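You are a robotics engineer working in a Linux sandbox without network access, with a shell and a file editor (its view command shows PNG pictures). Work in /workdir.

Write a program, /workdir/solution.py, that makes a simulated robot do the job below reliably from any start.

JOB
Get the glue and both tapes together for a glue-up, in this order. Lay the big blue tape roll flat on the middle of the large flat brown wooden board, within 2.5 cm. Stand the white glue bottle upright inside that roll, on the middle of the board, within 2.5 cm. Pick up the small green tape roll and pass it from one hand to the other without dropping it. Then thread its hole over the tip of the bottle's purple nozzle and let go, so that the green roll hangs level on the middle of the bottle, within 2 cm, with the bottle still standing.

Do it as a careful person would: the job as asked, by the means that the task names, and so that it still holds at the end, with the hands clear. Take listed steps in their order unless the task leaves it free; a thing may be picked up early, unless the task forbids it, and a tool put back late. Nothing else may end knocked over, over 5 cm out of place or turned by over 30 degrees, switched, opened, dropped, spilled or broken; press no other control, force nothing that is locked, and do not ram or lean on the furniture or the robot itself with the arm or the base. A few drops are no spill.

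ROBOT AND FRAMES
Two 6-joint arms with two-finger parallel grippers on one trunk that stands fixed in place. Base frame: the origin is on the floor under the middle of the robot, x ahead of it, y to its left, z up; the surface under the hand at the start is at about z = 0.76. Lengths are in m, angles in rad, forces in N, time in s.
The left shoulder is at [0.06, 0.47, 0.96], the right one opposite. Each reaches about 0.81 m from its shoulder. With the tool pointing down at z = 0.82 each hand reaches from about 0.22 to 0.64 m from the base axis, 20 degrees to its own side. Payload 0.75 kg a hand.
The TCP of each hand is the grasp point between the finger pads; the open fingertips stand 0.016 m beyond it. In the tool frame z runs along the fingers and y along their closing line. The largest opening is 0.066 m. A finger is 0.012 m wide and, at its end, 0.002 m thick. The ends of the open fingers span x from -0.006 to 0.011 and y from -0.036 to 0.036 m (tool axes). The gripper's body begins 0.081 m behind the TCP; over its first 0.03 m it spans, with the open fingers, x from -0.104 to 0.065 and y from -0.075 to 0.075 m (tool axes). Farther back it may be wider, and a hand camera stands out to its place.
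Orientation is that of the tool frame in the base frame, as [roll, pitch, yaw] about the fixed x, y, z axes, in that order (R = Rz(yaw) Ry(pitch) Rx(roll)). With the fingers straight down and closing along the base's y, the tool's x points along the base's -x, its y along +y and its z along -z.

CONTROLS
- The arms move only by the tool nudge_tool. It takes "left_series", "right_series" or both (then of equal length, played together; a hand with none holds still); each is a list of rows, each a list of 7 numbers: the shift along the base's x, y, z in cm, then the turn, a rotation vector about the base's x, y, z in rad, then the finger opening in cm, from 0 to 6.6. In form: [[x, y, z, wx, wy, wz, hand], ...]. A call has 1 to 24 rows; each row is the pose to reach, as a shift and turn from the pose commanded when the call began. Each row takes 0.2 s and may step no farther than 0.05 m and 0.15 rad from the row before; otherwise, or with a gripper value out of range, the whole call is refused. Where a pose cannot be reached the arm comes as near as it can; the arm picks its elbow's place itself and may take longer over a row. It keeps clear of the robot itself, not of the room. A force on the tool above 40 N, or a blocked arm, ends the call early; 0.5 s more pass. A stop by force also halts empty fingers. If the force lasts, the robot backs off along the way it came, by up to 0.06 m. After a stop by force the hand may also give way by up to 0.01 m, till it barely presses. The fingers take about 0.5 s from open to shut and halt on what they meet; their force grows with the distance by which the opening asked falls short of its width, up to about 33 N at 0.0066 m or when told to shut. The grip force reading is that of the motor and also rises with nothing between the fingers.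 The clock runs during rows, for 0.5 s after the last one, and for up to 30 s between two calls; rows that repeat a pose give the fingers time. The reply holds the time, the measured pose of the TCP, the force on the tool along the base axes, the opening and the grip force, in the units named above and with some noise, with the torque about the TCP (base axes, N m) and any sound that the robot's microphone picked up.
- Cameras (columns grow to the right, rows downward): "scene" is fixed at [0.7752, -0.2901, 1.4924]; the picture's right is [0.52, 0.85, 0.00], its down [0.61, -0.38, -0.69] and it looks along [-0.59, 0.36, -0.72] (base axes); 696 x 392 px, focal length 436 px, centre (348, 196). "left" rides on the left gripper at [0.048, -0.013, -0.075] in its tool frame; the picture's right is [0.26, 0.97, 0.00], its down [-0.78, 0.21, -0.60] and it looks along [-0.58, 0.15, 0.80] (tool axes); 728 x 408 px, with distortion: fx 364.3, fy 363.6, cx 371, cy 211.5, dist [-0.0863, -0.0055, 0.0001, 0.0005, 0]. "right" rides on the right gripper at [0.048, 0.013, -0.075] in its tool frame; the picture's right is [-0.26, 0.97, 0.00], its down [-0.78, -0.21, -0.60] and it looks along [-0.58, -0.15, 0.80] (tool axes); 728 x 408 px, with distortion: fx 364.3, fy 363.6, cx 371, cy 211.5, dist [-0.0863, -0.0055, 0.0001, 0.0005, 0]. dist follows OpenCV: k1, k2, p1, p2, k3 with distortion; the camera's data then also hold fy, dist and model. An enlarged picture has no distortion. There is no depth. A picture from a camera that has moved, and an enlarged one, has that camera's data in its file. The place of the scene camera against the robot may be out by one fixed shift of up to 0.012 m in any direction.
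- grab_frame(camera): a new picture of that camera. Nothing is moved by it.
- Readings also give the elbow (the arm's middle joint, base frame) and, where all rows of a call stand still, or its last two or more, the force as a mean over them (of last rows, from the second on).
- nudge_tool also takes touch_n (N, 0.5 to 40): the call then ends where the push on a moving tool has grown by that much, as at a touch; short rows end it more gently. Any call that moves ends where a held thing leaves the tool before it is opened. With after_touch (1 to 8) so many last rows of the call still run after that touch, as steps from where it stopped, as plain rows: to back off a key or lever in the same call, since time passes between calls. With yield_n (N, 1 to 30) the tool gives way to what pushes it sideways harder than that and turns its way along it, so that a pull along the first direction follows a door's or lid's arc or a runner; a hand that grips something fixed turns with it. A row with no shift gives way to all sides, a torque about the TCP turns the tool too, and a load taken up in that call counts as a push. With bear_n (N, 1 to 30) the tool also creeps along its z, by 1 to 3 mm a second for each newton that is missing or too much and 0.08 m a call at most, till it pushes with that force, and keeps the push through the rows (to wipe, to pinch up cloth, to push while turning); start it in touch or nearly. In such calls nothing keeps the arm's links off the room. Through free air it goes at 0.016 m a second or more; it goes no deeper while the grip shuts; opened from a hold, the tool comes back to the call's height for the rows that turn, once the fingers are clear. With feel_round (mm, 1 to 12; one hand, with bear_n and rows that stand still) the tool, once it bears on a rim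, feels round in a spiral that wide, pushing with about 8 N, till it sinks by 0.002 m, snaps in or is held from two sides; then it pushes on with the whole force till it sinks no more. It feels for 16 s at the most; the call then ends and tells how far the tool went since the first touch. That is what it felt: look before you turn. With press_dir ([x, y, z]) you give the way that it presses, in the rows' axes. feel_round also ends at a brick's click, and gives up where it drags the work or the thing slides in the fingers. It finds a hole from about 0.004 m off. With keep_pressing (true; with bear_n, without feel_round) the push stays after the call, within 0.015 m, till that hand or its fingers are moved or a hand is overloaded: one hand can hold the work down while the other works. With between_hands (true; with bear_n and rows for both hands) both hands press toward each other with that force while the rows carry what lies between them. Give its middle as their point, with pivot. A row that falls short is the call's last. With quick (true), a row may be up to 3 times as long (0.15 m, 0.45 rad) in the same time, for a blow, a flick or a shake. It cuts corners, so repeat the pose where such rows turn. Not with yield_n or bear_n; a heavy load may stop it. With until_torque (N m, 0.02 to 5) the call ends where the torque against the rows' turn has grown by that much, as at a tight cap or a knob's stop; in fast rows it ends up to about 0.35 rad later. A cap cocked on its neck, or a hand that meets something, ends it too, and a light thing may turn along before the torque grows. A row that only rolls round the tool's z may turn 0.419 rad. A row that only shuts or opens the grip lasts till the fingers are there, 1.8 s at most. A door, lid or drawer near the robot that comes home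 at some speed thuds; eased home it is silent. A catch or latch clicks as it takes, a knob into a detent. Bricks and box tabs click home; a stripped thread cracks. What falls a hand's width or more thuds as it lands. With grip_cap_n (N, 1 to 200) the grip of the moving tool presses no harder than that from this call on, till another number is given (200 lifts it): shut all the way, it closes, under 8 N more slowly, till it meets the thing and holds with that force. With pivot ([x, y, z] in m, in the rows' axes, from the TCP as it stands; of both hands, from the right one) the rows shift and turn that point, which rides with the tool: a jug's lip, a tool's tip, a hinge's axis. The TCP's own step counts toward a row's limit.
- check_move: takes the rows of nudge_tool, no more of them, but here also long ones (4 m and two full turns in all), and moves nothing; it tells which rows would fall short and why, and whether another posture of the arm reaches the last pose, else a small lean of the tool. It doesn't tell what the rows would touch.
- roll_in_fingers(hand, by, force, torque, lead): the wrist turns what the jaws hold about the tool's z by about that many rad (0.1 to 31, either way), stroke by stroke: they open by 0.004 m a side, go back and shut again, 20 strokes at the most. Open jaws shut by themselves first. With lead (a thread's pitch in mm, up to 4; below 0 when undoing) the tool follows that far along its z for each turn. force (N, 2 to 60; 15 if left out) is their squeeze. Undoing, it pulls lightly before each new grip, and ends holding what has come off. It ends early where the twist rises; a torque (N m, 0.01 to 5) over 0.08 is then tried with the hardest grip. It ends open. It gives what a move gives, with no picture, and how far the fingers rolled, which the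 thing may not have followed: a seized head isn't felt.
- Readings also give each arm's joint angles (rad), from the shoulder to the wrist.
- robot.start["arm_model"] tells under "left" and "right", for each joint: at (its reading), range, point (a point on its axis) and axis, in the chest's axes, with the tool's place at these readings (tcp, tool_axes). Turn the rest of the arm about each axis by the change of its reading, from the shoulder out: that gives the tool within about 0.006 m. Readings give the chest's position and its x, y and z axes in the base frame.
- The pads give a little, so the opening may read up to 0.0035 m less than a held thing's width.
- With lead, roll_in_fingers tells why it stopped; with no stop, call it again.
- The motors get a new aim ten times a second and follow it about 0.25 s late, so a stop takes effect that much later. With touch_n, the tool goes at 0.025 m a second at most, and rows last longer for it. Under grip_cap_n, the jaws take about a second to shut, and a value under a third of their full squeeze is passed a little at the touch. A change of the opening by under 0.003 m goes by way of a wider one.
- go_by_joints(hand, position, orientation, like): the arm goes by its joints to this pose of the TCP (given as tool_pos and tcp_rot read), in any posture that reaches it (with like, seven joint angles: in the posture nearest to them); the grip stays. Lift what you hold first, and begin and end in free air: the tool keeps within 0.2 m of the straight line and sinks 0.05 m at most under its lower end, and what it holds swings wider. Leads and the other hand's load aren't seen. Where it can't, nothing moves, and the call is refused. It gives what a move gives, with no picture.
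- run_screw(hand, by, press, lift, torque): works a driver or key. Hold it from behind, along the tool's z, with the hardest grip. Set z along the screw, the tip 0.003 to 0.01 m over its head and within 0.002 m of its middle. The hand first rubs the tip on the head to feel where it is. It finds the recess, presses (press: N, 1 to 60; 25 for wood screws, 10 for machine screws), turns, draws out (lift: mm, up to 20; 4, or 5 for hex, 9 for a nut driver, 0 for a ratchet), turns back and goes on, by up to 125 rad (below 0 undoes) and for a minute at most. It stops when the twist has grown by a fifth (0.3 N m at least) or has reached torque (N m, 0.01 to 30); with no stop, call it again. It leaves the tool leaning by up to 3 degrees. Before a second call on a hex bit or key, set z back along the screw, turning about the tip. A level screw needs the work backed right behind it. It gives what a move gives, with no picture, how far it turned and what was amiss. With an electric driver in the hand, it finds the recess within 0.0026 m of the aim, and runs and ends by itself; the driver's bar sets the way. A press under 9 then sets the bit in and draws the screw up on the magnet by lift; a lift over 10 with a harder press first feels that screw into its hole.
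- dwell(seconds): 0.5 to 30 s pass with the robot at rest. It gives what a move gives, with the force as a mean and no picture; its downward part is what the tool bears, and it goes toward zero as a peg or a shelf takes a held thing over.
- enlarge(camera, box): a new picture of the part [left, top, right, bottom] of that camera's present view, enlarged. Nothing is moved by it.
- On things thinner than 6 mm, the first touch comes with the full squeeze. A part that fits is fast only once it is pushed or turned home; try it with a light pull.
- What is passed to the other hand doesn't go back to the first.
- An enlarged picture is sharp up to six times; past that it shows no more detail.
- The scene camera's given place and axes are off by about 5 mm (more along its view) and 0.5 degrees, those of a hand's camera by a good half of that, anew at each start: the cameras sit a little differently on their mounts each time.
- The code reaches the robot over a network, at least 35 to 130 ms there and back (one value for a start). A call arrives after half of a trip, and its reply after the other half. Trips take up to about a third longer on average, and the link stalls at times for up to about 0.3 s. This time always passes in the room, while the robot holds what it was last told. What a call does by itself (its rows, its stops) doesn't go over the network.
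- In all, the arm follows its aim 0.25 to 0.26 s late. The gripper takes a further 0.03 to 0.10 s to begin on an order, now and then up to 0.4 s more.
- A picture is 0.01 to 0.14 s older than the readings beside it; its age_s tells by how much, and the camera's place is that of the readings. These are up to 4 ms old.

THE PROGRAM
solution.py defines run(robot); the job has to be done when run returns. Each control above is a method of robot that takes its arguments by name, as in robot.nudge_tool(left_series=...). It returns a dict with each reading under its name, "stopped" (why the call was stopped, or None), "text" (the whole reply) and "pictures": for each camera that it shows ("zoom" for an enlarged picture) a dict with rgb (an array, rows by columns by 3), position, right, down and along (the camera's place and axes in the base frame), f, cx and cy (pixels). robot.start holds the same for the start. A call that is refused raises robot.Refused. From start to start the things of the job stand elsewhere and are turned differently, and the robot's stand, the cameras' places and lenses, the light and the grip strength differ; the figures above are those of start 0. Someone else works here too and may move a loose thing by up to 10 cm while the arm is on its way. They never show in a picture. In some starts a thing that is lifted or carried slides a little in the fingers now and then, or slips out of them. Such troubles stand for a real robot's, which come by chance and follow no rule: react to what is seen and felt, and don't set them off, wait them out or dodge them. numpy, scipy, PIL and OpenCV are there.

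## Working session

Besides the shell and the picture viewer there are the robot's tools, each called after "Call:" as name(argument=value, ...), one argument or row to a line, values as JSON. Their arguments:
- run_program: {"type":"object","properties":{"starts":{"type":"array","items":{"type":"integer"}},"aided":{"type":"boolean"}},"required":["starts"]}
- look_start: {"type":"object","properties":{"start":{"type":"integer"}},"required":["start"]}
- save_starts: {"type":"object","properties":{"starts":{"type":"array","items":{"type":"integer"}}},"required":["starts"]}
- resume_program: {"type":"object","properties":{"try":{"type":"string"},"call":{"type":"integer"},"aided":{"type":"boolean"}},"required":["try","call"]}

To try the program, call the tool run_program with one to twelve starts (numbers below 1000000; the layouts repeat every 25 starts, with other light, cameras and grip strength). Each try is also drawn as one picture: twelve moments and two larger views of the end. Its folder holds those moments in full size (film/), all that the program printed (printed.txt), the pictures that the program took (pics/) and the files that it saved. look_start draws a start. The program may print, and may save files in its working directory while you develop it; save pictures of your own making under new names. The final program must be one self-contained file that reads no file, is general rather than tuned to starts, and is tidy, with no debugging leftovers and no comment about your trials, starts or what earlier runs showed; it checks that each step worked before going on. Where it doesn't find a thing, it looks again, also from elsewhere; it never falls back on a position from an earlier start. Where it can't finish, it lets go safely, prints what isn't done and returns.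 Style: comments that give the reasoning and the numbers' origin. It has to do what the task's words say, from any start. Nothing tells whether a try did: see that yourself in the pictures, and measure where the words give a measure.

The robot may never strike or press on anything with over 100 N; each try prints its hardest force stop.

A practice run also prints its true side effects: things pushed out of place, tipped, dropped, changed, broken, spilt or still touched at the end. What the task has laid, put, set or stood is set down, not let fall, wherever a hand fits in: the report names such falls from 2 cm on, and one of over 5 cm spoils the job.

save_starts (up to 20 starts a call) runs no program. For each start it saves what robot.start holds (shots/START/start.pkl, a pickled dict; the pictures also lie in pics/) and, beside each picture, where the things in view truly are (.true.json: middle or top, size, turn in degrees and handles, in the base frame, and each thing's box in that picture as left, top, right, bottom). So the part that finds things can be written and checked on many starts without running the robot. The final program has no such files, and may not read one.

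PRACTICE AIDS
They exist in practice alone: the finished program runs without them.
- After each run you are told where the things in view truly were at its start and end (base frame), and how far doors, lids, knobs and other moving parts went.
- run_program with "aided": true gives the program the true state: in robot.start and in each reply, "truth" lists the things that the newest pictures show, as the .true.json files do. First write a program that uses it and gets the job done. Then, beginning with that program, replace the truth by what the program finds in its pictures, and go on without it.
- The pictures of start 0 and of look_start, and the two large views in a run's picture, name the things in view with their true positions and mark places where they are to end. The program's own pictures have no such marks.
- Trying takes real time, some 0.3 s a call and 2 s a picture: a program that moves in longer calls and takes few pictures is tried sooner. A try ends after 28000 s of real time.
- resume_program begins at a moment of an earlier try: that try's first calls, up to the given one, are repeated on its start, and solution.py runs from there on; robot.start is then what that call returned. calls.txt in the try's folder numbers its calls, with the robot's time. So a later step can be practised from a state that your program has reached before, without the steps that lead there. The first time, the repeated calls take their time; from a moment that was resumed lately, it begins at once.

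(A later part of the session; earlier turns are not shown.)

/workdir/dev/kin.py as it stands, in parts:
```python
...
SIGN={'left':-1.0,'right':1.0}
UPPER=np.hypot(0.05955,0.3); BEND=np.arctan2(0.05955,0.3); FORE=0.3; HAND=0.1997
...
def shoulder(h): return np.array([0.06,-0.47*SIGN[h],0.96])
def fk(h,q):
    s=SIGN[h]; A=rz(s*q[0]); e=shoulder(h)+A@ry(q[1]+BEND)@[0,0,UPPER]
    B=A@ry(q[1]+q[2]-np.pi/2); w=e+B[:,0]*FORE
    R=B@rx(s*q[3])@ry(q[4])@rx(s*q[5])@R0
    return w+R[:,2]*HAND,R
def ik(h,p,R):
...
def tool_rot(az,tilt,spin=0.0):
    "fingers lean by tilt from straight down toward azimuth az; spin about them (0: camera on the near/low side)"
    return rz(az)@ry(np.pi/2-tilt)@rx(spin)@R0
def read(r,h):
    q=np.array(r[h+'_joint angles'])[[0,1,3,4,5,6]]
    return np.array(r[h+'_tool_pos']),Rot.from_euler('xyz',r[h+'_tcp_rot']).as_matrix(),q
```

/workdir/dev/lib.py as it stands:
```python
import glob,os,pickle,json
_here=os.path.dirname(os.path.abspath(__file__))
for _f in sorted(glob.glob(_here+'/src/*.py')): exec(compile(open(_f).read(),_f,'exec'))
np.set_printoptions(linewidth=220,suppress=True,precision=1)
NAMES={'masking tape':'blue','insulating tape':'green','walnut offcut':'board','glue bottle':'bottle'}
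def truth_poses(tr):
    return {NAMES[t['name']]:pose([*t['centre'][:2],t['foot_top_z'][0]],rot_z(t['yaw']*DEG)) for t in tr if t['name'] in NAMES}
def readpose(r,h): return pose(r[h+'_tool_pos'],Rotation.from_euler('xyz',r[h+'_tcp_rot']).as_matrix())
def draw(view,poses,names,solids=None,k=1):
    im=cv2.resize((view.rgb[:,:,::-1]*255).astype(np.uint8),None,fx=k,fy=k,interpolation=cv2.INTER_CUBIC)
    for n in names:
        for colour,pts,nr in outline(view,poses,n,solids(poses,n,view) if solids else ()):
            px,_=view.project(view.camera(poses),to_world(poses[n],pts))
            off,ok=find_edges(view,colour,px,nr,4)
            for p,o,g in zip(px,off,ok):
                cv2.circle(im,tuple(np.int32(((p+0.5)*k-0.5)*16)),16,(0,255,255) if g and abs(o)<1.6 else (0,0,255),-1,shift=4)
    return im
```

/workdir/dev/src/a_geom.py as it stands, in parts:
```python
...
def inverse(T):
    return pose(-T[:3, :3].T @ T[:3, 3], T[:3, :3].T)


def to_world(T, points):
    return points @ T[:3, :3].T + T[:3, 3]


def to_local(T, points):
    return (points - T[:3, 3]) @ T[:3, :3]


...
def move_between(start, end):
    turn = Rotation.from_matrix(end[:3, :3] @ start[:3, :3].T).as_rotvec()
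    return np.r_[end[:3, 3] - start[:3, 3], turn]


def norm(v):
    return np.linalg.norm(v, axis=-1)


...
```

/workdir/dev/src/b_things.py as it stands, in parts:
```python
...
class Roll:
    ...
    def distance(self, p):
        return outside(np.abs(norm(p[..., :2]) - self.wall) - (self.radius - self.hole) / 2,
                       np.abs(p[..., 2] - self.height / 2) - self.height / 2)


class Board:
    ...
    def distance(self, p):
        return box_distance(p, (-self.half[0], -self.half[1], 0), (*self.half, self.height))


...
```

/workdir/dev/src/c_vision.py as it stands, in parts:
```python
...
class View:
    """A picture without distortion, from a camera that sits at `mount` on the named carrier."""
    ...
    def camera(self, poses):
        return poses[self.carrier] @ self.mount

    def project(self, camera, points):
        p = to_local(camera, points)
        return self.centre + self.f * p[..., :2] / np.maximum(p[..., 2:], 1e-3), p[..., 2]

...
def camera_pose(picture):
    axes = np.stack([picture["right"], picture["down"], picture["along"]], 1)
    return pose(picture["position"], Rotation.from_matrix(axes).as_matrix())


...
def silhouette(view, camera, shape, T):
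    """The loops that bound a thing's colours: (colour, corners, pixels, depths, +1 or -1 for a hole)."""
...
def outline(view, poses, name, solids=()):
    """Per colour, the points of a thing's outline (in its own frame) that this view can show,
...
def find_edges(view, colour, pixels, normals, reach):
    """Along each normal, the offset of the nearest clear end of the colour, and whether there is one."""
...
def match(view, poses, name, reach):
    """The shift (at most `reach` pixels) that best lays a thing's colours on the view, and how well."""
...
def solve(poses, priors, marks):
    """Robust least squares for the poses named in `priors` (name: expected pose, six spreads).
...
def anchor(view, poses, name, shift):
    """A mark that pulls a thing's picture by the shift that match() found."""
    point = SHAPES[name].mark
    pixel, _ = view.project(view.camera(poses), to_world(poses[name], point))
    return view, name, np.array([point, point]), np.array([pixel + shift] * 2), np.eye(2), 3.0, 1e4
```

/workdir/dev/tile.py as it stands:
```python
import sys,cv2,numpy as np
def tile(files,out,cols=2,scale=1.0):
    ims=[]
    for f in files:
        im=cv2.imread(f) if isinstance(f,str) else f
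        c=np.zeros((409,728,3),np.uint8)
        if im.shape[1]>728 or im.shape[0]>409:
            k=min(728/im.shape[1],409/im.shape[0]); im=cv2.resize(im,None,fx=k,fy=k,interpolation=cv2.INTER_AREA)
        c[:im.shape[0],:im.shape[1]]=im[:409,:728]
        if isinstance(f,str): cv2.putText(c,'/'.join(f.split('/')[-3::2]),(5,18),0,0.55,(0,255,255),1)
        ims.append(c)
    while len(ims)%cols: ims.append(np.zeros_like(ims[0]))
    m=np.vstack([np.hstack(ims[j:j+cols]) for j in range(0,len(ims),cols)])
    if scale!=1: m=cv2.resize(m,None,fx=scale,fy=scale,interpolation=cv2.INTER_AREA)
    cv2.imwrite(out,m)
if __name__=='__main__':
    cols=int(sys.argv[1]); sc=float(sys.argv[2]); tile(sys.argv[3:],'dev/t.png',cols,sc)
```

Call:
run_program(
  starts=[4,11],
  aided=true,
)

```text
start 4: the program ran to its end; ended at 437 s after 288 calls; force stops 0; side effects: none; picture: runs/006_start4/film.png
truly, at the start (base frame, m): masking tape middle [0.254, -0.081, 0.772], turned -180.0 degrees; walnut offcut middle [0.484, -0.036, 0.77], turned 175.0 degrees; glue bottle middle [0.447, 0.123, 0.847], turned -88.0 degrees; insulating tape middle [0.339, -0.217, 0.769], turned -34.0 degrees; polishing cloth middle [0.516, -0.27, 0.768], its own corners [[0.456, -0.14, 0.761], [0.534, -0.291, 0.761], [0.559, -0.399, 0.761], [0.654, -0.259, 0.761]], 70% lying open; bench brush middle [0.518, 0.269, 0.783], turned -90.0 degrees; pencil middle [0.595, 0.255, 0.764], turned -81.0 degrees; guitar end jack plug middle [0.65, -0.229, 0.767], turned 179.0 degrees
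truly, at the end (base frame, m): masking tape middle [0.254, -0.081, 0.772], turned -180.0 degrees; walnut offcut middle [0.484, -0.036, 0.77], turned 175.0 degrees; glue bottle middle [0.447, 0.123, 0.847], turned -88.0 degrees; insulating tape middle [0.339, -0.217, 0.769], turned -34.0 degrees; guitar neck middle [0.539, -0.507, 0.787], turned -90.0 degrees; bench brush middle [0.518, 0.269, 0.783], turned -90.0 degrees
truly, parts that move: meter dial turns from 0 (shut) to 110 (open) degrees: 0 at the start, 0 to 0 on the way, 0 at the end; first tuning key turns from 0 (shut) to 360 (open) degrees: 0 at the start, 0 to 0 on the way, 0 at the end; second tuning key turns from 0 (shut) to 360 (open) degrees: 0 at the start, 0 to 0 on the way, 0 at the end; third tuning key turns from 0 (shut) to 360 (open) degrees: 0 at the start, 0 to 0 on the way, 0 at the end; fourth tuning key turns from 0 (shut) to 360 (open) degrees: -0 at the start, -0 to -0 on the way, -0 at the end
no ik right [0.48847948 0.04113673 1.02806433]
no ik right [0.4096154  0.06571559 1.08493852]

start 11: the program ran to its end; ended at 457 s after 288 calls; force stops 0; side effects: none; picture: runs/006_start11/film.png
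truly, at the start (base frame, m): masking tape middle [0.3, 0.006, 0.772], turned 71.0 degrees; walnut offcut middle [0.501, 0.009, 0.77], turned -12.0 degrees; glue bottle middle [0.456, 0.119, 0.847], turned -30.0 degrees; insulating tape middle [0.355, -0.179, 0.769], turned -110.0 degrees; bench brush middle [0.518, 0.319, 0.783], turned -90.0 degrees; polishing cloth middle [0.516, -0.22, 0.768], its own corners [[0.455, -0.09, 0.761], [0.534, -0.241, 0.761], [0.559, -0.349, 0.761], [0.654, -0.209, 0.761]], 70% lying open; pencil middle [0.595, 0.305, 0.764], turned -81.0 degrees
truly, at the end (base frame, m): masking tape middle [0.3, 0.006, 0.772], turned 71.0 degrees; walnut offcut middle [0.501, 0.009, 0.77], turned -12.0 degrees; glue bottle middle [0.456, 0.119, 0.847], turned -30.0 degrees; insulating tape middle [0.355, -0.179, 0.769], turned -110.0 degrees; guitar neck middle [0.539, -0.457, 0.787], turned -90.0 degrees; bench brush middle [0.518, 0.319, 0.783], turned -90.0 degrees; guitar volume knob middle [0.432, -0.722, 0.821], turned to 270.0 degrees (shut 0.0, open 270.0); guitar body middle [0.503, -0.663, 0.794], turned -90.0 degrees
truly, parts that move: guitar volume knob turns from 0 (shut) to 270 (open) degrees: 270 at the start, 270 to 270 on the way, 270 at the end; meter dial turns from 0 (shut) to 110 (open) degrees: 0 at the start, 0 to 0 on the way, 0 at the end; first tuning key turns from 0 (shut) to 360 (open) degrees: 0 at the start, 0 to 0 on the way, 0 at the end; second tuning key turns from 0 (shut) to 360 (open) degrees: 0 at the start, 0 to 0 on the way, 0 at the end; third tuning key turns from 0 (shut) to 360 (open) degrees: 0 at the start, 0 to 0 on the way, 0 at the end; fourth tuning key turns from 0 (shut) to 360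 (open) degrees: -0 at the start, -0 to -0 on the way, -0 at the end; fifth tuning key turns from 0 (shut) to 360 (open) degrees: 0 at the start, 0 to 0 on the way, 0 at the end; sixth tuning key turns from 0 (shut) to 360 (open) degrees: -0 at the start, -0 to -0 on the way, -0 at the end
no ik right [0.49635411 0.03657617 1.02806433]
no ik right [0.41783415 0.06223312 1.08493852]
```

```bash
cd /workdir; cat > dev/an3.py <<'E'
import sys; sys.path.insert(0,'dev')
from kin import *
np.set_printoptions(linewidth=200,suppress=True,precision=1)
rows=[]
for ri,f in enumerate(['runs/006_start4/log.pkl','runs/006_start11/log.pkl']):
    log=pickle.load(open(f,'rb')); prev={}
    for e in log:
        if e['kind']=='shot': continue
        h=e['hand']; p,R,q=read(e['r'],h); pc,Rc,qc=e['cmd']
        q=min(ik(h,p,R),key=lambda x:np.abs(x-q).sum())
        if h in prev and e['kind']=='nudge':
            s=shoulder(h); w=p-R[:,2]*HAND; u=np.array([np.cos(SIGN[h]*q[0]),np.sin(SIGN[h]*q[0]),0])
            re=UPPER*np.sin(q[1]+BEND); rw=(w-s)@u; rt=(p-s)@u
            rows.append((ri,h=='left',*(q-prev[h]),*(qc-q),re,rw-re,rt-rw,R[2,2]))
        prev[h]=q
rows=np.array(rows); np.save('dev/fr.npy',rows)
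import matplotlib
E
python3 dev/an3.py; cat > dev/an4.py <<'E'
import numpy as np,cv2
np.set_printoptions(linewidth=200,suppress=True,precision=1)
r=np.load('dev/fr.npy'); dq=r[:,2:8]; e=r[:,8:14]*1000; re,rf,rh=r[:,14],r[:,15],r[:,16]
feat={0:[np.ones(len(r)),re+rf+rh],1:[np.ones(len(r)),re,rf,rh],2:[np.ones(len(r)),rf,rh],3:[np.ones(len(r))],4:[np.ones(len(r)),rh],5:[np.ones(len(r))]}
for j in range(6):
    X=np.array(feat[j]).T
    for sg in (1,-1):
        m=dq[:,j]*sg>0.015
        c=np.linalg.lstsq(X[m],e[m,j],rcond=None)[0]; res=e[:,j]-X@c
        print('joint',j,sg,m.sum(),c,'rms %.1f'%res[m].std(),'by run/hand',[round(float(res[m&(r[:,0]==a)&(r[:,1]==b)].mean()),1) for a in (0,1) for b in (0,1)])
im=np.full((800,1500,3),255,np.uint8)
G={0:dq[:,0]*3+0.3,1:re*1.0+rf*0.62+rh*0.25,2:rf+0.4*rh,3:dq[:,3]*1.5+0.3,4:rh*2+0.1,5:dq[:,5]*1.5+0.3}
for j in range(6):
    ox,oy=(j%3)*500,(j//3)*400
    for v in range(-60,40,10): cv2.line(im,(ox,oy+140-v*4),(ox+490,oy+140-v*4),(0,0,0) if v==0 else (220,220,220),1)
    for g,v,d in zip(G[j],e[:,j],dq[:,j]):
        cv2.circle(im,(int(ox+30+g*750),int(oy+140-v*4)),2,(0,0,255) if d>0.015 else (255,0,0) if d<-0.015 else (150,200,150),-1)
cv2.imwrite('dev/t.png',im)
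E
python3 dev/an4.py
```

```text
joint 0 1 127 [ 3.2 -0.7] rms 1.6 by run/hand [-0.1, -0.5, 0.5, -0.0]
joint 0 -1 149 [-3.5  1.7] rms 1.6 by run/hand [0.9, -0.5, -0.2, -0.3]
joint 1 1 139 [ -2.  -29.8  13.7  -3.4] rms 4.2 by run/hand [0.9, 1.0, -0.8, -1.1]
joint 1 -1 111 [-15.2 -91.6 -42.9 -16.1] rms 3.4 by run/hand [0.5, -0.9, -1.3, 1.6]
joint 2 1 179 [  7.  -23.9  -3.7] rms 4.7 by run/hand [0.2, -0.8, 1.4, -0.6]
joint 2 -1 173 [ -0.4 -47.9  -5.4] rms 8.0 by run/hand [-0.6, 0.1, 0.2, 0.3]
joint 3 1 150 [2.4] rms 12.1 by run/hand [1.4, 0.3, 1.1, -2.7]
joint 3 -1 138 [-5.] rms 19.5 by run/hand [3.9, -5.7, 2.3, -2.3]
joint 4 1 159 [  4.  -19.1] rms 5.5 by run/hand [0.5, 0.3, -1.2, 0.6]
joint 4 -1 188 [ -3.1 -16.7] rms 4.2 by run/hand [-0.3, 0.5, -0.7, 0.4]
joint 5 1 151 [5.] rms 18.7 by run/hand [-1.7, 3.6, -1.9, 0.8]
joint 5 -1 175 [-3.1] rms 11.1 by run/hand [-0.9, -0.3, -0.6, 1.5]Traceback (most recent call last):
  File "/workdir/dev/an3.py", line 17, in <module>
    import matplotlib
ModuleNotFoundError: No module named 'matplotlib'
```

View /workdir/dev/t.png

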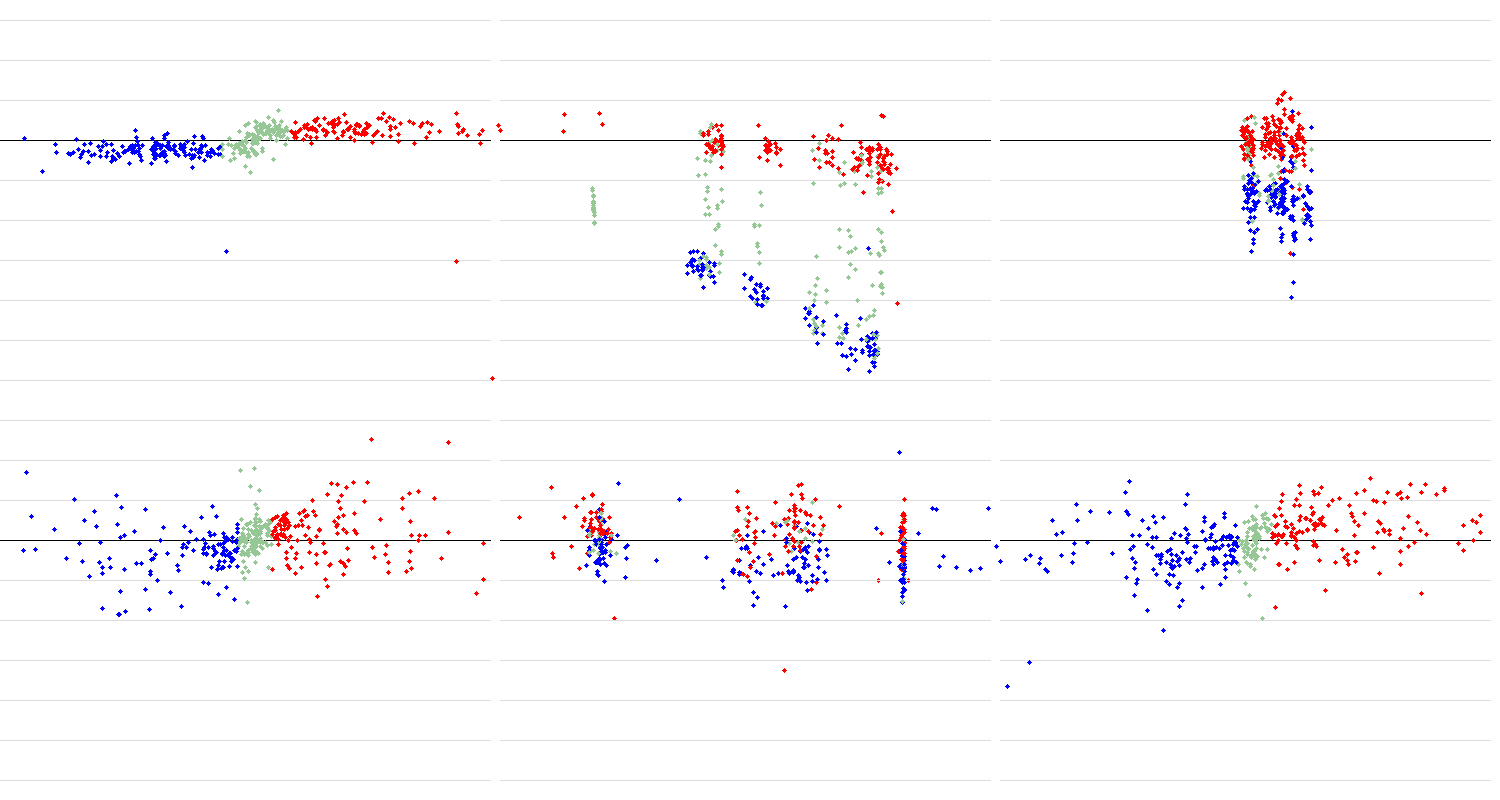

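```bash
cd /workdir; cat > dev/exp3.py <<'E'
def band(h,q):
    re=UPPER*np.sin(q[1]+BEND); rf=FORE*np.sin(q[1]+q[2]); p,R=fk(h,q); az=SIGN[h]*q[0]; rh=HAND*(R[0,2]*np.cos(az)+R[1,2]*np.sin(az))
    lo=np.array([-2.7,-15.2-91.6*re-42.9*rf-16.1*rh,-0.4-47.9*rf-5.4*rh,-4,-3-17*rh,-4])
    hi=np.array([2.7,-2-20*re+5*rf,7-23.9*rf-3.7*rh,4,4-19*rh,4])
    return lo*1e-3,hi*1e-3
def run(robot):
    log=[]; rng=np.random.default_rng(2); st={}
    def near(h,p,R,q): return min(ik(h,p,R),key=lambda x:np.abs(x-q).sum())
    def upd(h,r):
        p,R,q=read(r,h); st['p'],st['R'],st['q']=p,R,near(h,p,R,q)
    def go(h,p,R):
        q=min(ik(h,p,R),key=lambda q:np.abs(q[3:]).max())
        r=robot.go_by_joints(hand=h,position=list(map(float,p)),orientation=Rot.from_matrix(R).as_euler('xyz').tolist(),like=np.insert(q,2,0).tolist())
        st['qc']=q; upd(h,r)
    def send(h,qs):
        p0,R0_=fk(h,st['qc']); rows=[]
        for q in qs:
            p,R=fk(h,q); rows.append([*map(float,100*(p-p0)),*map(float,Rot.from_matrix(R@R0_.T).as_rotvec()),6.6])
        r=robot.nudge_tool(**{h+'_series':rows}); st['qc']=qs[-1]; upd(h,r); return r
    def move(h,p,R,n,hold,ease):
        q0=st['q']; qt=near(h,p,R,q0); lo,hi=band(h,qt); d=qt-q0; off=np.where(d>0.001,hi,np.where(d<-0.001,lo,st['qc']-q0))
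        ts=np.linspace(0,1,n+1)
        if ease: ts=1-(1-ts)**2
        send(h,[q0+t*d+off for t in ts]+[qt+off]*hold)
        log.append(dict(h=h,mode=st['mode'],post=st['post'],d=d,res=st['q']-qt,dp=st['p']-p,n=n))
    for h,post,(dist,tilt,spin,daz,z) in [('left',0,(0.68,90,90,0,1.05)),('left',1,(0.66,60,180,30,1.05)),('right',2,(0.36,0,0,0,1.0))]:
        az=0.5*SIGN[h]; st['post']=post
        p=shoulder(h)+dist*np.array([np.cos(az),np.sin(az),0]); p[2]=z; R=tool_rot(az+np.radians(daz),np.radians(tilt),np.radians(spin))
        go(h,p,R)
        for mode,(amp,n,hold,ease) in enumerate([(0.02,3,0,0),(0.02,10,0,1),(0.02,3,6,0),(0.003,1,0,0),(0.003,8,0,0)]):
            st['mode']=mode
            for k in range(14): move(h,p+rng.uniform(-amp,amp,3),R,n,hold,ease)
        st['mode']=5
        for k in range(6):
            move(h,p+[0,0,0.04],R,3,0,0); st['mode']=6
            move(h,p+[0,0,0.02],R,5,0,0); st['mode']=7
            for j in range(3): move(h,p+[0,0,0.014-0.006*j],R,4,0,0)
            st['mode']=5
    pickle.dump(log,open('log.pkl','wb'))
E
cat dev/kin.py dev/exp3.py > solution.py
cat > dev/an5.py <<'E'
import sys,time; sys.path.insert(0,'dev')
from lib import *
from tile import tile
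from scipy.optimize import least_squares
def solids(poses,name,view): return [lambda p,n=n: SHAPES[n].distance(to_local(poses[n],p)) for n in SHAPES if n!=name]
groups=[]
for f,st in [('runs/006_start4',4),('runs/006_start11',11),('runs/005_start0',0)]:
    log=pickle.load(open(f+'/log.pkl','rb')); T0=truth_poses(json.load(open(f'shots/{st}/pics/000_scene.true.json'))['things']); last=None
    for k,e in enumerate(log):
        if e['kind']!='shot': last=None; continue
        h=e['hand']; pic=e['r']['pictures']['zoom']
        if h=='scene':
            if k>4: continue
            R=camera_pose(pic); v=View(pic,h,np.eye(4)); sp=[0.01]*3+[0.01]*3
        else:
            R=readpose(e['state'],h); v=View(pic,h,inverse(R)@camera_pose(pic)); sp=[0.01]*3+[0.07]*3
            if norm(R[:3,3]-T0['bottle'][:3,3]-[0,0,0.13])>0.26 or (st==0 and h=='right'): continue
        if last is None: last=dict(h=h,views=[],poses=dict(T0,**{h:R}),pr={h:(R,sp)},st=st); groups.append(last)
        last['views'].append(v)
for g in groups:
    v=g['views'][0]; sh,sc=match(v,g['poses'],'bottle',90); P=solve(g['poses'],g['pr'],[anchor(v,g['poses'],'bottle',sh)])
    P,sup=fit(P,g['pr'],[(v,'bottle')],solids)
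    P,sup=fit(P,g['pr'],[(v,n) for n in SHAPES],solids,(14,10,8,5,4))
    g['poses'],sup=fit(P,g['pr'],[(v,n) for v in g['views'] for n in SHAPES],solids,(8,5,4))
    d=move_between(g['pr'][g['h']][0],g['poses'][g['h']]); print(g['st'],g['h'],d[:3]*1000,d[3:]/DEG,' '.join('%d/%d'%tuple(s) for s in sup.values()))
def setshape(x):
    B=Bottle; m=x*1e-3
    B.body=np.array([[0,m[0],m[1],x[2]],[m[3],m[4],m[5],x[2]],[m[6],m[4],m[5],x[2]],[m[7],m[8],m[9],x[10]],[m[11],m[12],m[12],2]])
    B.cap=np.array([[m[13],m[14]],[m[15],m[14]],[m[16],m[17]]]); B.nozzle=np.array([[m[16],m[17]],[0.175,m[18]]]); SHAPES['bottle']=B()
x=np.array([30,18,2.6,4,32.5,20.5,98,114,23,17,2.3,128,12.5,132,15,147,151,7,3.5]); x0=x.copy()
for it in range(6):
    setshape(x); meas=[]
    for g in groups:
        g['poses'],sup=fit(g['poses'],g['pr'],[(v,n) for v in g['views'] for n in SHAPES],solids,(6,4))
        P=g['poses']
        for v in g['views']:
            loops=silhouette(v,v.camera(P),SHAPES['bottle'],P['bottle'])
            for colour,pts,nr in outline(v,P,'bottle',solids(P,'bottle',v)):
                px,dep=v.project(v.camera(P),to_world(P['bottle'],pts)); off,ok=find_edges(v,colour,px,nr,8 if it<3 else 4)
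                part=2 if colour=='white' else int(pts[:,2].mean()>0.153)
                if ok.any(): meas.append((g,v,part,(px+off[:,None]*nr)[ok],nr[ok],dep.mean()/v.f*1000))
    def res(y):
        setshape(y); out=[(y-x0)*0.3]
        for g,v,part,e,nr,mm in meas:
            px,_=v.project(v.camera(g['poses']),to_world(g['poses']['bottle'],SHAPES['bottle'].parts[part][1]))
            out.append(((e*nr).sum(1)-(px@nr.T).max(0))*mm/np.hypot(0.2,mm))
        return np.concatenate(out)
    r=least_squares(res,x,loss='cauchy',f_scale=0.6,diff_step=1e-3,max_nfev=8); x=r.x; print(it,np.round(x,2).tolist(),np.median(np.abs(r.fun)))
setshape(x)
ims=[draw(g['views'][-1],g['poses'],SHAPES,solids) for g in groups]
tile([ims[i] for i in (0,1,2,3,6,11,12,14,19)],'dev/t.png',3,0.9); print(len(ims))
E
python3 dev/an5.py
```

```text
4 scene [  6.1 -18.7   6.3] [-0.1 -0.  -0.1] 0/0 0/0 9/19 104/155 0/0 0/0 0/0 179/208
4 left [ -7.5   8.4 -13.9] [-2.8  5.   2. ] 83/178 0/89 95/122 82/148 0/0 0/0 106/140 104/173
4 left [10.5 10.5  7.1] [-2.3 -0.2  5.7] 103/120 37/55 86/88 83/97 87/96 114/117 109/114 116/186
4 left [-7.9 -0.6 -8.3] [-4.5  3.4  0.6] 152/157 12/78 118/138 75/127 0/0 0/0 82/93 100/160
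4 left [11.6 18.3 -0.8] [-0.3  0.9  6.1] 77/121 30/49 58/69 83/105 71/123 70/88 88/99 139/172
4 left [-6.6 -1.   3.3] [-5.4  0.9  1.5] 0/0 69/88 110/118 66/81 0/0 0/0 83/90 151/193
4 left [-11.7   3.8  -9.5] [-4.1  3.8  2.1] 0/0 0/0 89/91 86/147 0/0 0/0 48/51 121/205
4 right [ 2.7 -2.9 -2.3] [ 1.6  2.3 -3.4] 48/146 0/0 98/140 101/111 0/0 0/0 0/0 135/168
4 right [-13.2   1.9  -4.3] [ 4.1  0.5 -0.3] 17/97 0/0 72/140 93/124 0/0 0/0 20/45 103/142
4 right [-10.6  -1.9  -9.2] [3.1 1.7 0.6] 0/0 0/0 19/140 106/131 0/0 0/0 1/45 160/197
4 right [ 3.4 -0.7  7.8] [ 0.4  1.2 -1. ] 0/0 0/0 0/0 66/76 0/0 0/0 0/0 145/166
11 scene [-1.5 -8.2 -0.8] [-0.7  0.   0.3] 177/188 0/0 52/54 103/154 0/0 0/0 0/0 120/193
11 left [ -4.  -10.9   3.5] [-1.2 -2.1 -1.9] 199/209 17/89 112/115 72/104 0/0 0/0 127/140 123/180
11 left [-5.  -3.9 -8.3] [ 2.  -0.1 -1.1] 108/146 49/64 74/84 93/119 235/245 32/32 54/61 106/154
11 left [-1.1 -5.   4. ] [ 0.  -3.  -0.4] 150/171 0/83 131/131 67/91 0/0 0/0 119/127 138/203
11 left [-9.2 -8.5 -7.1] [ 1.1  0.5 -2.4] 70/142 46/53 68/76 102/121 125/241 74/95 82/92 143/173
11 left [-2.  -2.9 -0.1] [ 0.9 -2.2  0.4] 0/0 80/98 96/112 66/70 0/0 0/0 70/71 135/191
11 left [ -6.7 -10.2   3.2] [-0.7 -2.5 -1.6] 0/0 0/0 73/74 59/74 0/0 0/0 48/49 136/167
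11 right [ 2.7 -3.3  4.2] [ 3.2  1.2 -0.9] 80/184 0/0 91/140 96/108 0/0 0/0 12/46 152/184
11 right [ 5.9 -3.5 -3.8] [ 0.5  1.2 -1.8] 220/235 20/27 110/140 99/132 0/0 0/0 68/95 110/156
11 right [ 8.8 -5.5 -2. ] [ 1.6  0.1 -2.2] 83/83 0/0 57/140 102/130 0/0 0/0 36/109 148/204
11 right [ 6.2 -4.8  1.2] [2.4 1.4 0.8] 0/0 0/0 8/8 95/104 0/0 0/0 0/0 152/184
0 scene [10.8 -6.6  2.3] [-0.5 -0.7  0. ] 195/197 0/0 53/54 126/198 0/0 0/0 0/0 136/227
0 left [-14.5  -6.5   4.1] [ 2.8 -1.  -4. ] 148/206 0/95 104/118 86/116
0 left [-15.2  -6.3   3.6] [ 3.  -0.7 -4.1] 82/148 0/76 114/140 104/148
0 left [-14.4  -6.7   3.9] [ 2.8 -1.  -4.2] 139/215 6/101 116/123 94/126
0 left [-13.8   6.2   3.4] [ 1.2 -4.2 -1.6] 9/226 32/51 30/61 68/116
0 left [-13.5   5.1   4.3] [ 1.5 -4.2 -1.5] 10/178 43/58 15/59 86/134
0 left [-18.1   0.4   3.7] [ 1.5 -3.7 -1.4] 0/0 0/0 48/49 124/187
0 left [-7.4  6.6  1.7] [ 3.3 -3.3 -1.6] 69/169 48/68 67/74 106/133
0 [29.82, 17.44, 2.57, 4.23, 32.96, 20.93, 95.79, 113.44, 22.06, 16.73, 2.26, 125.59, 13.34, 131.91, 14.73, 147.22, 151.07, 7.1, 2.99] 0.4101482080279796
1 [30.2, 15.7, 2.55, 4.16, 33.08, 21.03, 94.91, 112.52, 22.97, 16.75, 2.28, 125.23, 13.68, 131.99, 14.63, 146.99, 150.96, 7.39, 2.6] 0.31966015176538354
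2 [29.43, 14.61, 2.56, 4.19, 33.1, 21.0, 94.44, 107.35, 26.33, 17.93, 2.43, 125.6, 13.41, 132.04, 14.6, 146.85, 150.87, 7.79, 2.46] 0.2969074168501503
3 [29.58, 15.06, 2.57, 4.24, 33.1, 20.99, 94.13, 103.58, 28.9, 18.9, 2.48, 125.42, 13.46, 132.09, 14.59, 146.8, 151.08, 8.02, 2.38] 0.28451937653865655
4 [29.67, 14.3, 2.56, 4.37, 33.13, 21.06, 92.98, 99.85, 30.97, 19.77, 2.56, 125.97, 13.1, 132.14, 14.58, 146.81, 151.26, 8.2, 2.3] 0.2802578172741753
5 [29.69, 14.98, 2.56, 4.5, 33.14, 21.13, 91.09, 98.98, 31.45, 19.97, 2.61, 127.42, 12.38, 132.17, 14.58, 146.81, 152.73, 6.46, 2.43] 0.2691865160740922
30
```

Call:
run_program(
  starts=[4],
)

```text
start 4: the program ran to its end; ended at 574 s after 303 calls; force stops 0; side effects: none; picture: runs/007_start4/film.png
truly, at the start (base frame, m): masking tape middle [0.254, -0.081, 0.772], turned -180.0 degrees; walnut offcut middle [0.484, -0.036, 0.77], turned 175.0 degrees; glue bottle middle [0.447, 0.123, 0.847], turned -88.0 degrees; insulating tape middle [0.339, -0.217, 0.769], turned -34.0 degrees; polishing cloth middle [0.516, -0.27, 0.768], its own corners [[0.456, -0.14, 0.761], [0.534, -0.291, 0.761], [0.559, -0.399, 0.761], [0.654, -0.259, 0.761]], 70% lying open; bench brush middle [0.518, 0.269, 0.783], turned -90.0 degrees; pencil middle [0.595, 0.255, 0.764], turned -81.0 degrees; guitar end jack plug middle [0.65, -0.229, 0.767], turned 179.0 degrees
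truly, at the end (base frame, m): masking tape middle [0.254, -0.081, 0.772], turned -180.0 degrees; walnut offcut middle [0.484, -0.036, 0.77], turned 175.0 degrees; glue bottle middle [0.447, 0.123, 0.847], turned -88.0 degrees; insulating tape middle [0.339, -0.217, 0.769], turned -34.0 degrees; polishing cloth middle [0.516, -0.27, 0.768], its own corners [[0.456, -0.14, 0.761], [0.534, -0.291, 0.761], [0.559, -0.399, 0.761], [0.654, -0.259, 0.761]], 70% lying open; black test probe middle [0.675, 0.145, 0.765], turned -90.0 degrees; pencil middle [0.595, 0.255, 0.764], turned -81.0 degrees; bench brush middle [0.518, 0.269, 0.783], turned -90.0 degrees; red test probe middle [0.675, -0.005, 0.765], turned -90.0 degrees; guitar neck middle [0.539, -0.507, 0.787], turned -90.0 degrees; maple test block middle [0.61, 0.4, 0.795], turned -78.0 degrees; meter dial middle [0.892, 0.07, 0.799], turned to 0.0 degrees (shut 0.0, open 110.0); guitar end jack plug middle [0.65, -0.229, 0.767], turned 179.0 degrees; black test lead middle [0.902, 0.189, 0.762]; wiping cloth middle [0.765, 0.395, 0.761], its own corners [[0.691, 0.49, 0.761], [0.67, 0.321, 0.761], [0.839, 0.3, 0.761], [0.86, 0.469, 0.761]], 100% lying open; multimeter middle [0.91, 0.07, 0.777], turned -90.0 degrees
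truly, parts that move: meter dial turns from 0 (shut) to 110 (open) degrees: 0 at the start, 0 to 0 on the way, 0 at the end
```

```bash
cd /workdir; cat > dev/an6.py <<'E'
import sys,pickle,numpy as np
np.set_printoptions(linewidth=200,suppress=True,precision=1)
log=pickle.load(open(sys.argv[1],'rb'))
for post in range(3):
    az=-0.5 if post<2 else 0.5; M=np.array([[np.cos(az),np.sin(az),0],[-np.sin(az),np.cos(az),0],[0,0,1]])
    for mode in range(8):
        L=[e for e in log if e['post']==post and e['mode']==mode]
        dp=np.array([M@e['dp'] for e in L])*1000; res=np.array([e['res'] for e in L])*1000; d=np.array([e['d'] for e in L])
        print(post,mode,'mean',dp.mean(0),'sd',dp.std(0),'max',np.abs(dp).max(0),'overshoot',(res*np.sign(d)).mean(0),'sd',res.std(0))
    print(np.array([M@e['dp'] for e in log if e['post']==post and e['mode']>5])[:,0].reshape(-1,4).T*1000)
E
python3 dev/an6.py runs/007_start4/log.pkl
```

```text
0 0 mean [ 0.1 -0.1 -0.7] sd [0.5 0.6 0.9] max [1.1 1.5 2.4] overshoot [-0.2 -1.1 -1.5  3.8 -0.9  3.9] sd [1.  2.1 2.7 5.1 3.9 5.8]
0 1 mean [-0.3 -0.2 -0.1] sd [0.4 1.  0.6] max [1.  1.8 1.4] overshoot [-1.6 -0.2  0.7 -2.2  0.5 -1.5] sd [2.  2.  2.1 7.2 2.7 6.9]
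0 2 mean [-0.1  0.1 -0.3] sd [0.6 0.5 0.5] max [1. 1. 1.] overshoot [-0.  -0.2  1.6  1.6  2.6  2.6] sd [1.6 1.7 3.5 7.5 3.9 7. ]
0 3 mean [ 0.1 -0.  -0.2] sd [0.5 1.1 0.9] max [1.  2.4 1.6] overshoot [ 0.   0.   0.6  2.8 -0.7  2.4] sd [1.6 1.6 2.9 6.5 3.  5.3]
0 4 mean [ 0.1  0.1 -0.3] sd [0.4 0.6 1.1] max [0.9 1.4 3.5] overshoot [ 0.1 -0.6  0.3  3.1  0.9  2. ] sd [1.2 2.5 2.2 7.1 3.  7.7]
0 5 mean [-0.1 -1.  -0.9] sd [0.3 0.6 0.7] max [0.4 1.9 1.8] overshoot [-1.  -0.4 -1.   1.5  0.5  1.9] sd [0.8 1.3 1.4 4.1 1.6 5.3]
0 6 mean [ 0.   0.1 -0.2] sd [0.5 0.8 0.4] max [0.8 1.3 0.9] overshoot [ 1.3 -0.2 -0.4  6.2 -2.2  0.6] sd [ 2.2  1.9  2.2 12.2  2.4  9.9]
0 7 mean [-0.1  0.1 -0.1] sd [0.4 0.5 0.8] max [0.8 1.3 1.7] overshoot [-0.1 -0.9 -0.1  0.8 -4.1  0.7] sd [0.9 1.7 2.6 7.8 3.1 6.2]
[[-0.3  0.3 -0.3  0.  -0.5  0.8]
 [ 0.2  0.3 -0.7  0.2 -0.8  0.3]
 [-0.2 -0.1 -0.4  0.5 -0.2 -0.4]
 [-0.1  0.7 -0.1  0.5 -0.7 -0.5]]
1 0 mean [-0.1 -0.3 -0.4] sd [0.8 0.6 0.7] max [1.7 1.7 1.3] overshoot [-0.9 -2.2 -2.6  1.7 -1.3  0.9] sd [1.5 3.4 6.3 4.8 4.7 5.2]
1 1 mean [ 0.2 -0.2 -0.5] sd [0.4 0.4 0.3] max [0.8 1.  1.2] overshoot [-0.1 -1.1 -2.2 -1.3 -1.3 -1.2] sd [1.  2.5 5.1 3.  4.1 3.8]
1 2 mean [ 0.3 -0.5 -0.1] sd [0.6 0.7 0.7] max [1.4 1.5 1.3] overshoot [0.1 0.1 1.1 2.5 0.3 2.9] sd [1.  2.9 5.5 5.  3.5 5.3]
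1 3 mean [ 0.5 -0.3 -0.5] sd [0.6 0.9 1.1] max [1.3 2.  3.4] overshoot [-0.8 -0.8  0.   0.4 -0.9 -0.5] sd [1.6 3.4 5.7 4.2 4.2 4.3]
1 4 mean [ 0.9 -0.3  0.1] sd [0.5 1.1 1.1] max [2.  2.7 2.8] overshoot [-0.7 -1.  -0.9 -3.2 -0.2 -2.2] sd [1.7 2.8 4.7 5.7 3.9 4.1]
1 5 mean [ 0.4 -1.  -1. ] sd [0.5 0.7 0.7] max [1.2 2.  2.2] overshoot [-0.1  0.7 -1.9  1.8 -3.8 -3.7] sd [1.2 2.2 2.2 3.8 2.3 4.2]
1 6 mean [0.2 0.4 2.2] sd [0.4 0.4 1.8] max [0.9 1.  4.8] overshoot [ 1.3  2.7 -4.  -4.3  0.4 -0.3] sd [1.2 3.  5.9 3.4 4.7 3.4]
1 7 mean [ 0.5 -0.1  0.9] sd [0.4 0.5 2.2] max [1.3 1.  4.9] overshoot [-0.6  0.2 -3.6 -2.9  0.6  0.6] sd [0.9 2.8 5.9 3.6 4.9 5.9]
[[ 0.3  0.3 -0.2  0.1 -0.1  0.9]
 [ 0.6 -0.3  0.2  1.3  0.5  0.7]
 [ 0.5  0.2  0.8  1.   0.2 -0.1]
 [ 0.   0.8  0.6  0.6  0.7  0.9]]
2 0 mean [-0.1  0.2  0.4] sd [0.4 0.8 0.5] max [0.8 1.7 1.3] overshoot [ 0.  -0.5 -0.1  1.4 -0.  -0.7] sd [2.  2.1 2.2 2.5 3.4 2.6]
2 1 mean [-0.  -0.4  0.1] sd [0.3 0.7 0.6] max [0.6 1.6 1.2] overshoot [ 0.3 -0.7  0.9  1.7  1.3  0. ] sd [1.4 1.7 2.  2.8 2.6 2.1]
2 2 mean [-0.1 -0.2  0.6] sd [0.3 0.7 0.7] max [0.6 1.1 1.8] overshoot [ 0.5 -0.2  2.5  1.3  2.  -0.4] sd [1.5 2.2 3.5 2.6 4.2 1.3]
2 3 mean [-0.2 -0.3 -0. ] sd [0.5 0.7 1.1] max [1.1 1.6 3. ] overshoot [ 0.  -1.1  0.1  0.8 -0.3 -0.8] sd [2.1 3.1 2.6 2.5 2.6 3. ]
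2 4 mean [0.1 0.1 0.4] sd [0.4 0.6 0.7] max [0.9 1.2 1.3] overshoot [ 0.2 -0.1 -0.1  0.5 -0.8  0.6] sd [1.4 1.8 2.  2.6 2.8 4.3]
2 5 mean [-0.1 -0.3 -0.1] sd [0.7 0.4 0.4] max [1.  0.7 0.6] overshoot [-0.5  0.9 -1.4  1.4 -1.6 -2.7] sd [1.1 2.9 3.  0.7 2.5 3.1]
2 6 mean [-0.1 -1.   0.8] sd [0.5 0.3 0.5] max [0.8 1.5 1.5] overshoot [-0.9 -0.4 -2.2  2.6 -2.8  0.9] sd [0.9 1.7 3.2 1.9 3.3 3.6]
2 7 mean [ 0.1 -0.1  0.9] sd [0.3 0.8 0.5] max [0.8 2.3 2. ] overshoot [-0.1 -1.1 -1.6  0.  -1.1 -0.3] sd [2.2 1.  2.3 2.9 2.4 3.5]
[[ 0.5 -0.8  0.6 -0.1 -0.4 -0.2]
 [ 0.4  0.  -0.   0.1 -0.4  0. ]
 [ 0.8  0.4  0.2 -0.3 -0.4  0.2]
 [ 0.5  0.3  0.2 -0.2  0.2  0.2]]
```

View /workdir/dev/t.png

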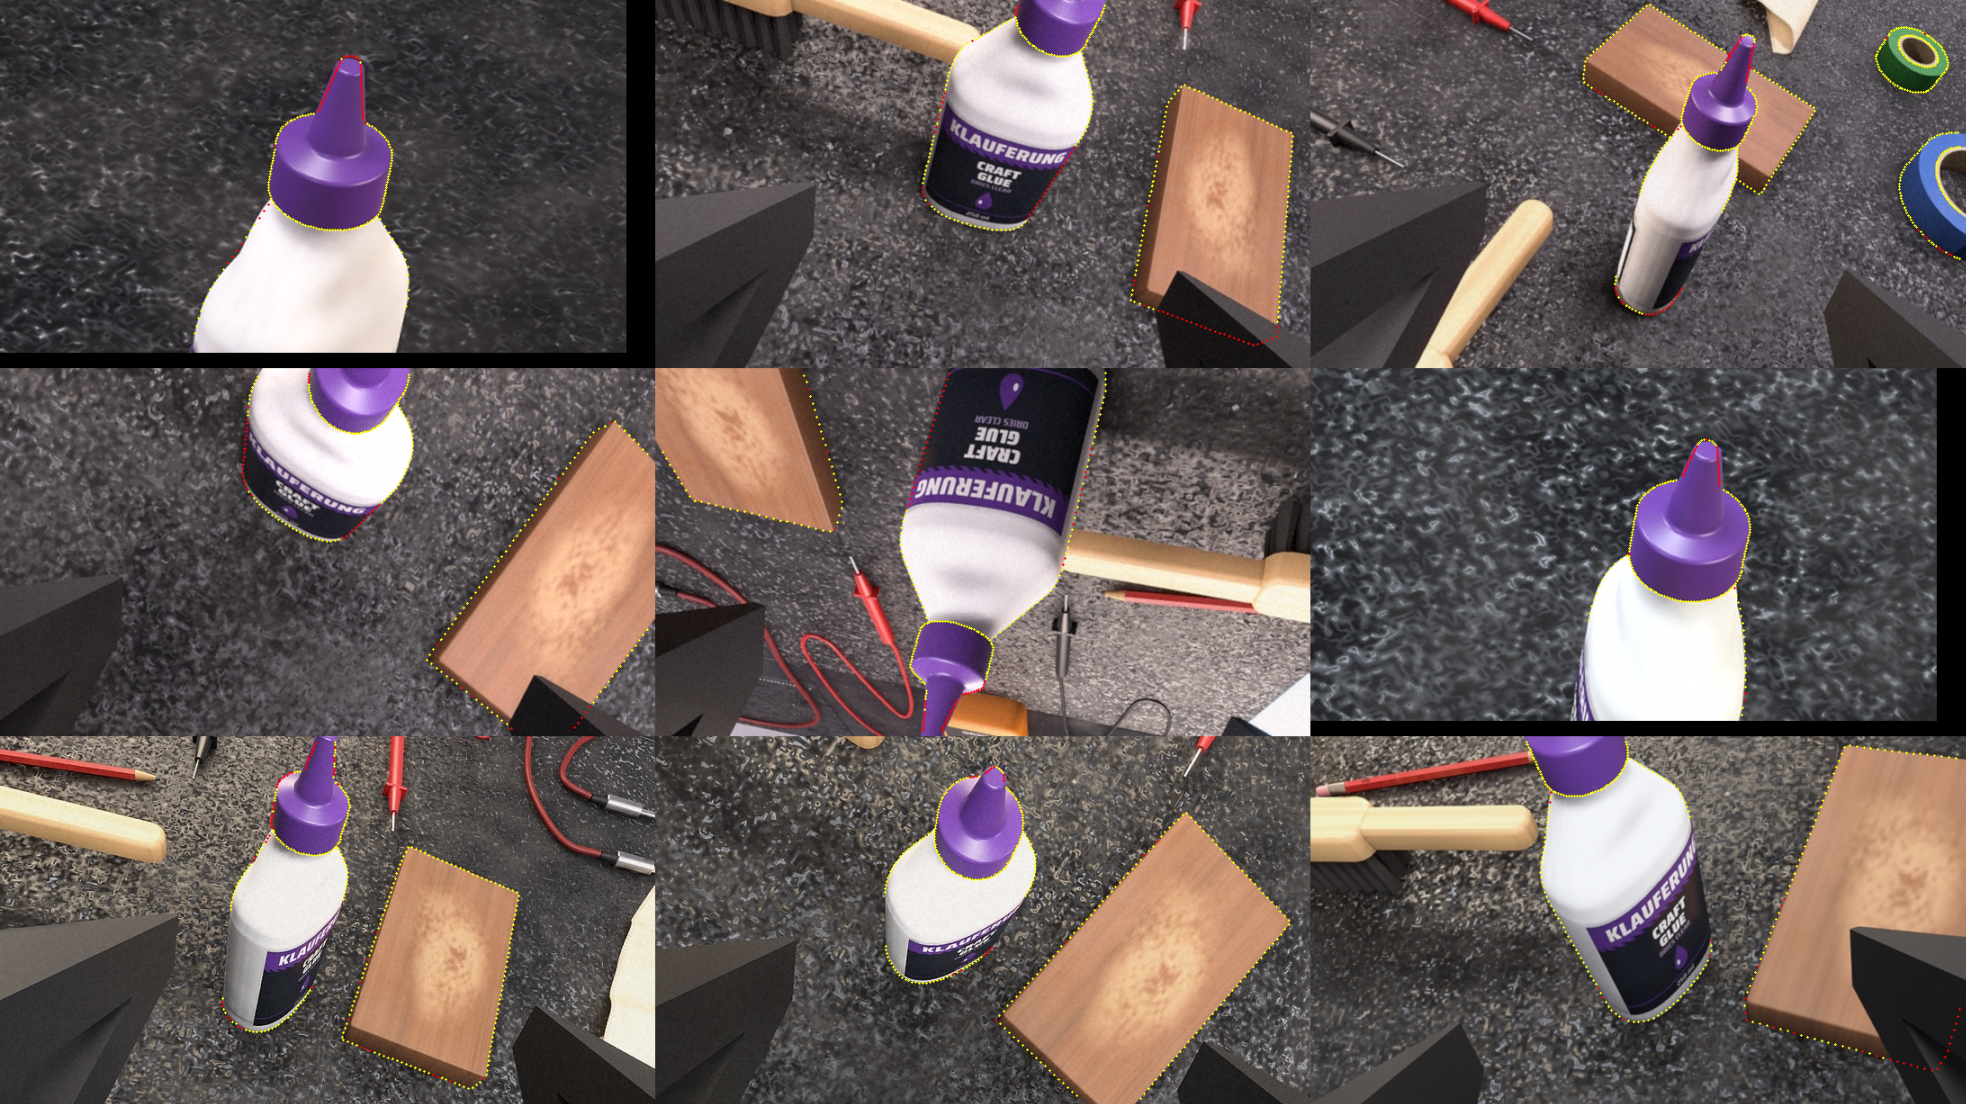

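```bash
cd /workdir; python3 - <<'E'
s=open('dev/an5.py').read()
s=s.replace("[0.175,m[18]]","[m[19],m[18]]").replace("x=np.array([30,18,2.6,4,32.5,20.5,98,114,23,17,2.3,128,12.5,132,15,147,151,7,3.5])","x=np.array([29.7,17,2.56,4.4,33.1,21.05,92,99.5,31.2,19.9,2.56,127,12.5,132.1,14.6,146.8,151,7.3,3.5,174])")
s=s.replace("print(g['st'],g['h'],d[:3]*1000","0 and print(g['st'],g['h'],d[:3]*1000").replace("part=2 if colour=='white' else int(pts[:,2].mean()>0.153)","part=2 if colour=='white' else int(np.hypot(pts[:,0],pts[:,1]).max()<0.01)")
s=s.replace("def setshape(x):","def setshape(x):").replace("for it in range(6)","for it in range(5)").replace("tile([ims[i] for i in (0,1,2,3,6,11,12,14,19)],'dev/t.png',3,0.9)","tile([ims[i] for i in (0,2,6,11)],'dev/t.png',2,0.9)")
open('dev/an5.py','w').write(s)
E
python3 dev/an5.py
cat > dev/an7.py <<'E'
import sys; sys.path.insert(0,'dev')
from lib import *
np.set_printoptions(precision=2)
from tile import tile
ims=[]
for f in ['runs/006_start4','runs/006_start11']:
    log=pickle.load(open(f+'/log.pkl','rb'))
    for h in HANDS:
        M=[inverse(readpose(e['state'],h))@camera_pose(e['r']['pictures']['zoom']) for e in log if e['kind']=='shot' and e['hand']==h]
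        d=np.array([move_between(M[0],m) for m in M]); print(h,np.mean([m[:3,3] for m in M],0)*1000,d.std(0)*1000, np.round(Rotation.from_matrix([m[:3,:3] for m in M]).mean().as_rotvec(),4).tolist())
        S=[e for e in log if e['kind']=='shot' and e['hand']==h][-5:]
        print([e['state'][h+'_width'] for e in S],{k:v for k,v in S[0]['r']['pictures']['zoom'].items() if k in('f','cx','cy')})
        if f.endswith('4') :
            for e in (S[0],S[2],S[3]): ims.append(np.uint8(255*(e['r']['pictures']['zoom']['rgb'][:,:,::-1]/255)**0.6))
tile([ims[i] for i in (0,3,1,4,2,5)],'dev/t2.png',2,1.0)
E
python3 dev/an7.py
```

```text
0 [29.65, 15.7, 2.56, 4.41, 33.14, 21.12, 91.61, 98.89, 31.56, 20.07, 2.6, 127.47, 12.45, 132.15, 14.58, 146.88, 151.29, 7.22, 3.31, 174.01] 0.2483833510282782
1 [29.65, 14.5, 2.56, 4.53, 33.16, 21.15, 90.41, 98.28, 31.78, 20.19, 2.62, 129.94, 11.0, 132.18, 14.58, 146.9, 151.42, 7.3, 3.28, 173.97] 0.24245366759600426
2 [29.61, 14.81, 2.56, 4.58, 33.15, 21.16, 90.91, 98.45, 31.71, 20.15, 2.63, 130.44, 10.85, 132.21, 14.57, 146.9, 151.55, 7.35, 3.29, 173.98] 0.24453315513480275
3 [29.62, 14.59, 2.56, 4.6, 33.16, 21.14, 90.6, 98.3, 31.8, 20.2, 2.62, 130.91, 10.67, 132.24, 14.57, 146.93, 151.72, 7.38, 3.29, 174.0] 0.2394053583442629
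4 [29.71, 14.51, 2.56, 4.59, 33.15, 21.15, 91.08, 98.49, 31.71, 20.14, 2.63, 131.21, 10.58, 132.27, 14.57, 146.95, 151.88, 7.38, 3.29, 174.04] 0.2395948985019139
30
left [ 48.51 -12.96 -75.18] [0.3  0.69 0.34 1.63 1.55 0.93] [-0.5431, -0.4187, 1.2636]
[0.066, 0.044, 0.02, 0.0, 0.066] {'f': 282.8, 'cx': 381.2, 'cy': 215.2}
right [ 47.9   12.76 -74.62] [0.52 1.13 0.26 1.9  1.   1.99] [-0.4471, -0.5827, 1.7585]
[0.066, 0.044, 0.02, 0.0, 0.0658] {'f': 282.8, 'cx': 381.2, 'cy': 215.2}
left [ 48.49 -12.68 -75.47] [0.51 0.45 0.35 2.05 1.86 2.2 ] [-0.5428, -0.4179, 1.2643]
[0.0661, 0.044, 0.0199, 0.0, 0.0661] {'f': 282.8, 'cx': 381.2, 'cy': 215.2}
right [ 47.77  12.75 -74.82] [0.56 1.03 0.45 1.62 2.96 3.43] [-0.4483, -0.5828, 1.7609]
[0.0661, 0.044, 0.0199, 0.0, 0.0661] {'f': 282.8, 'cx': 381.2, 'cy': 215.2}
```

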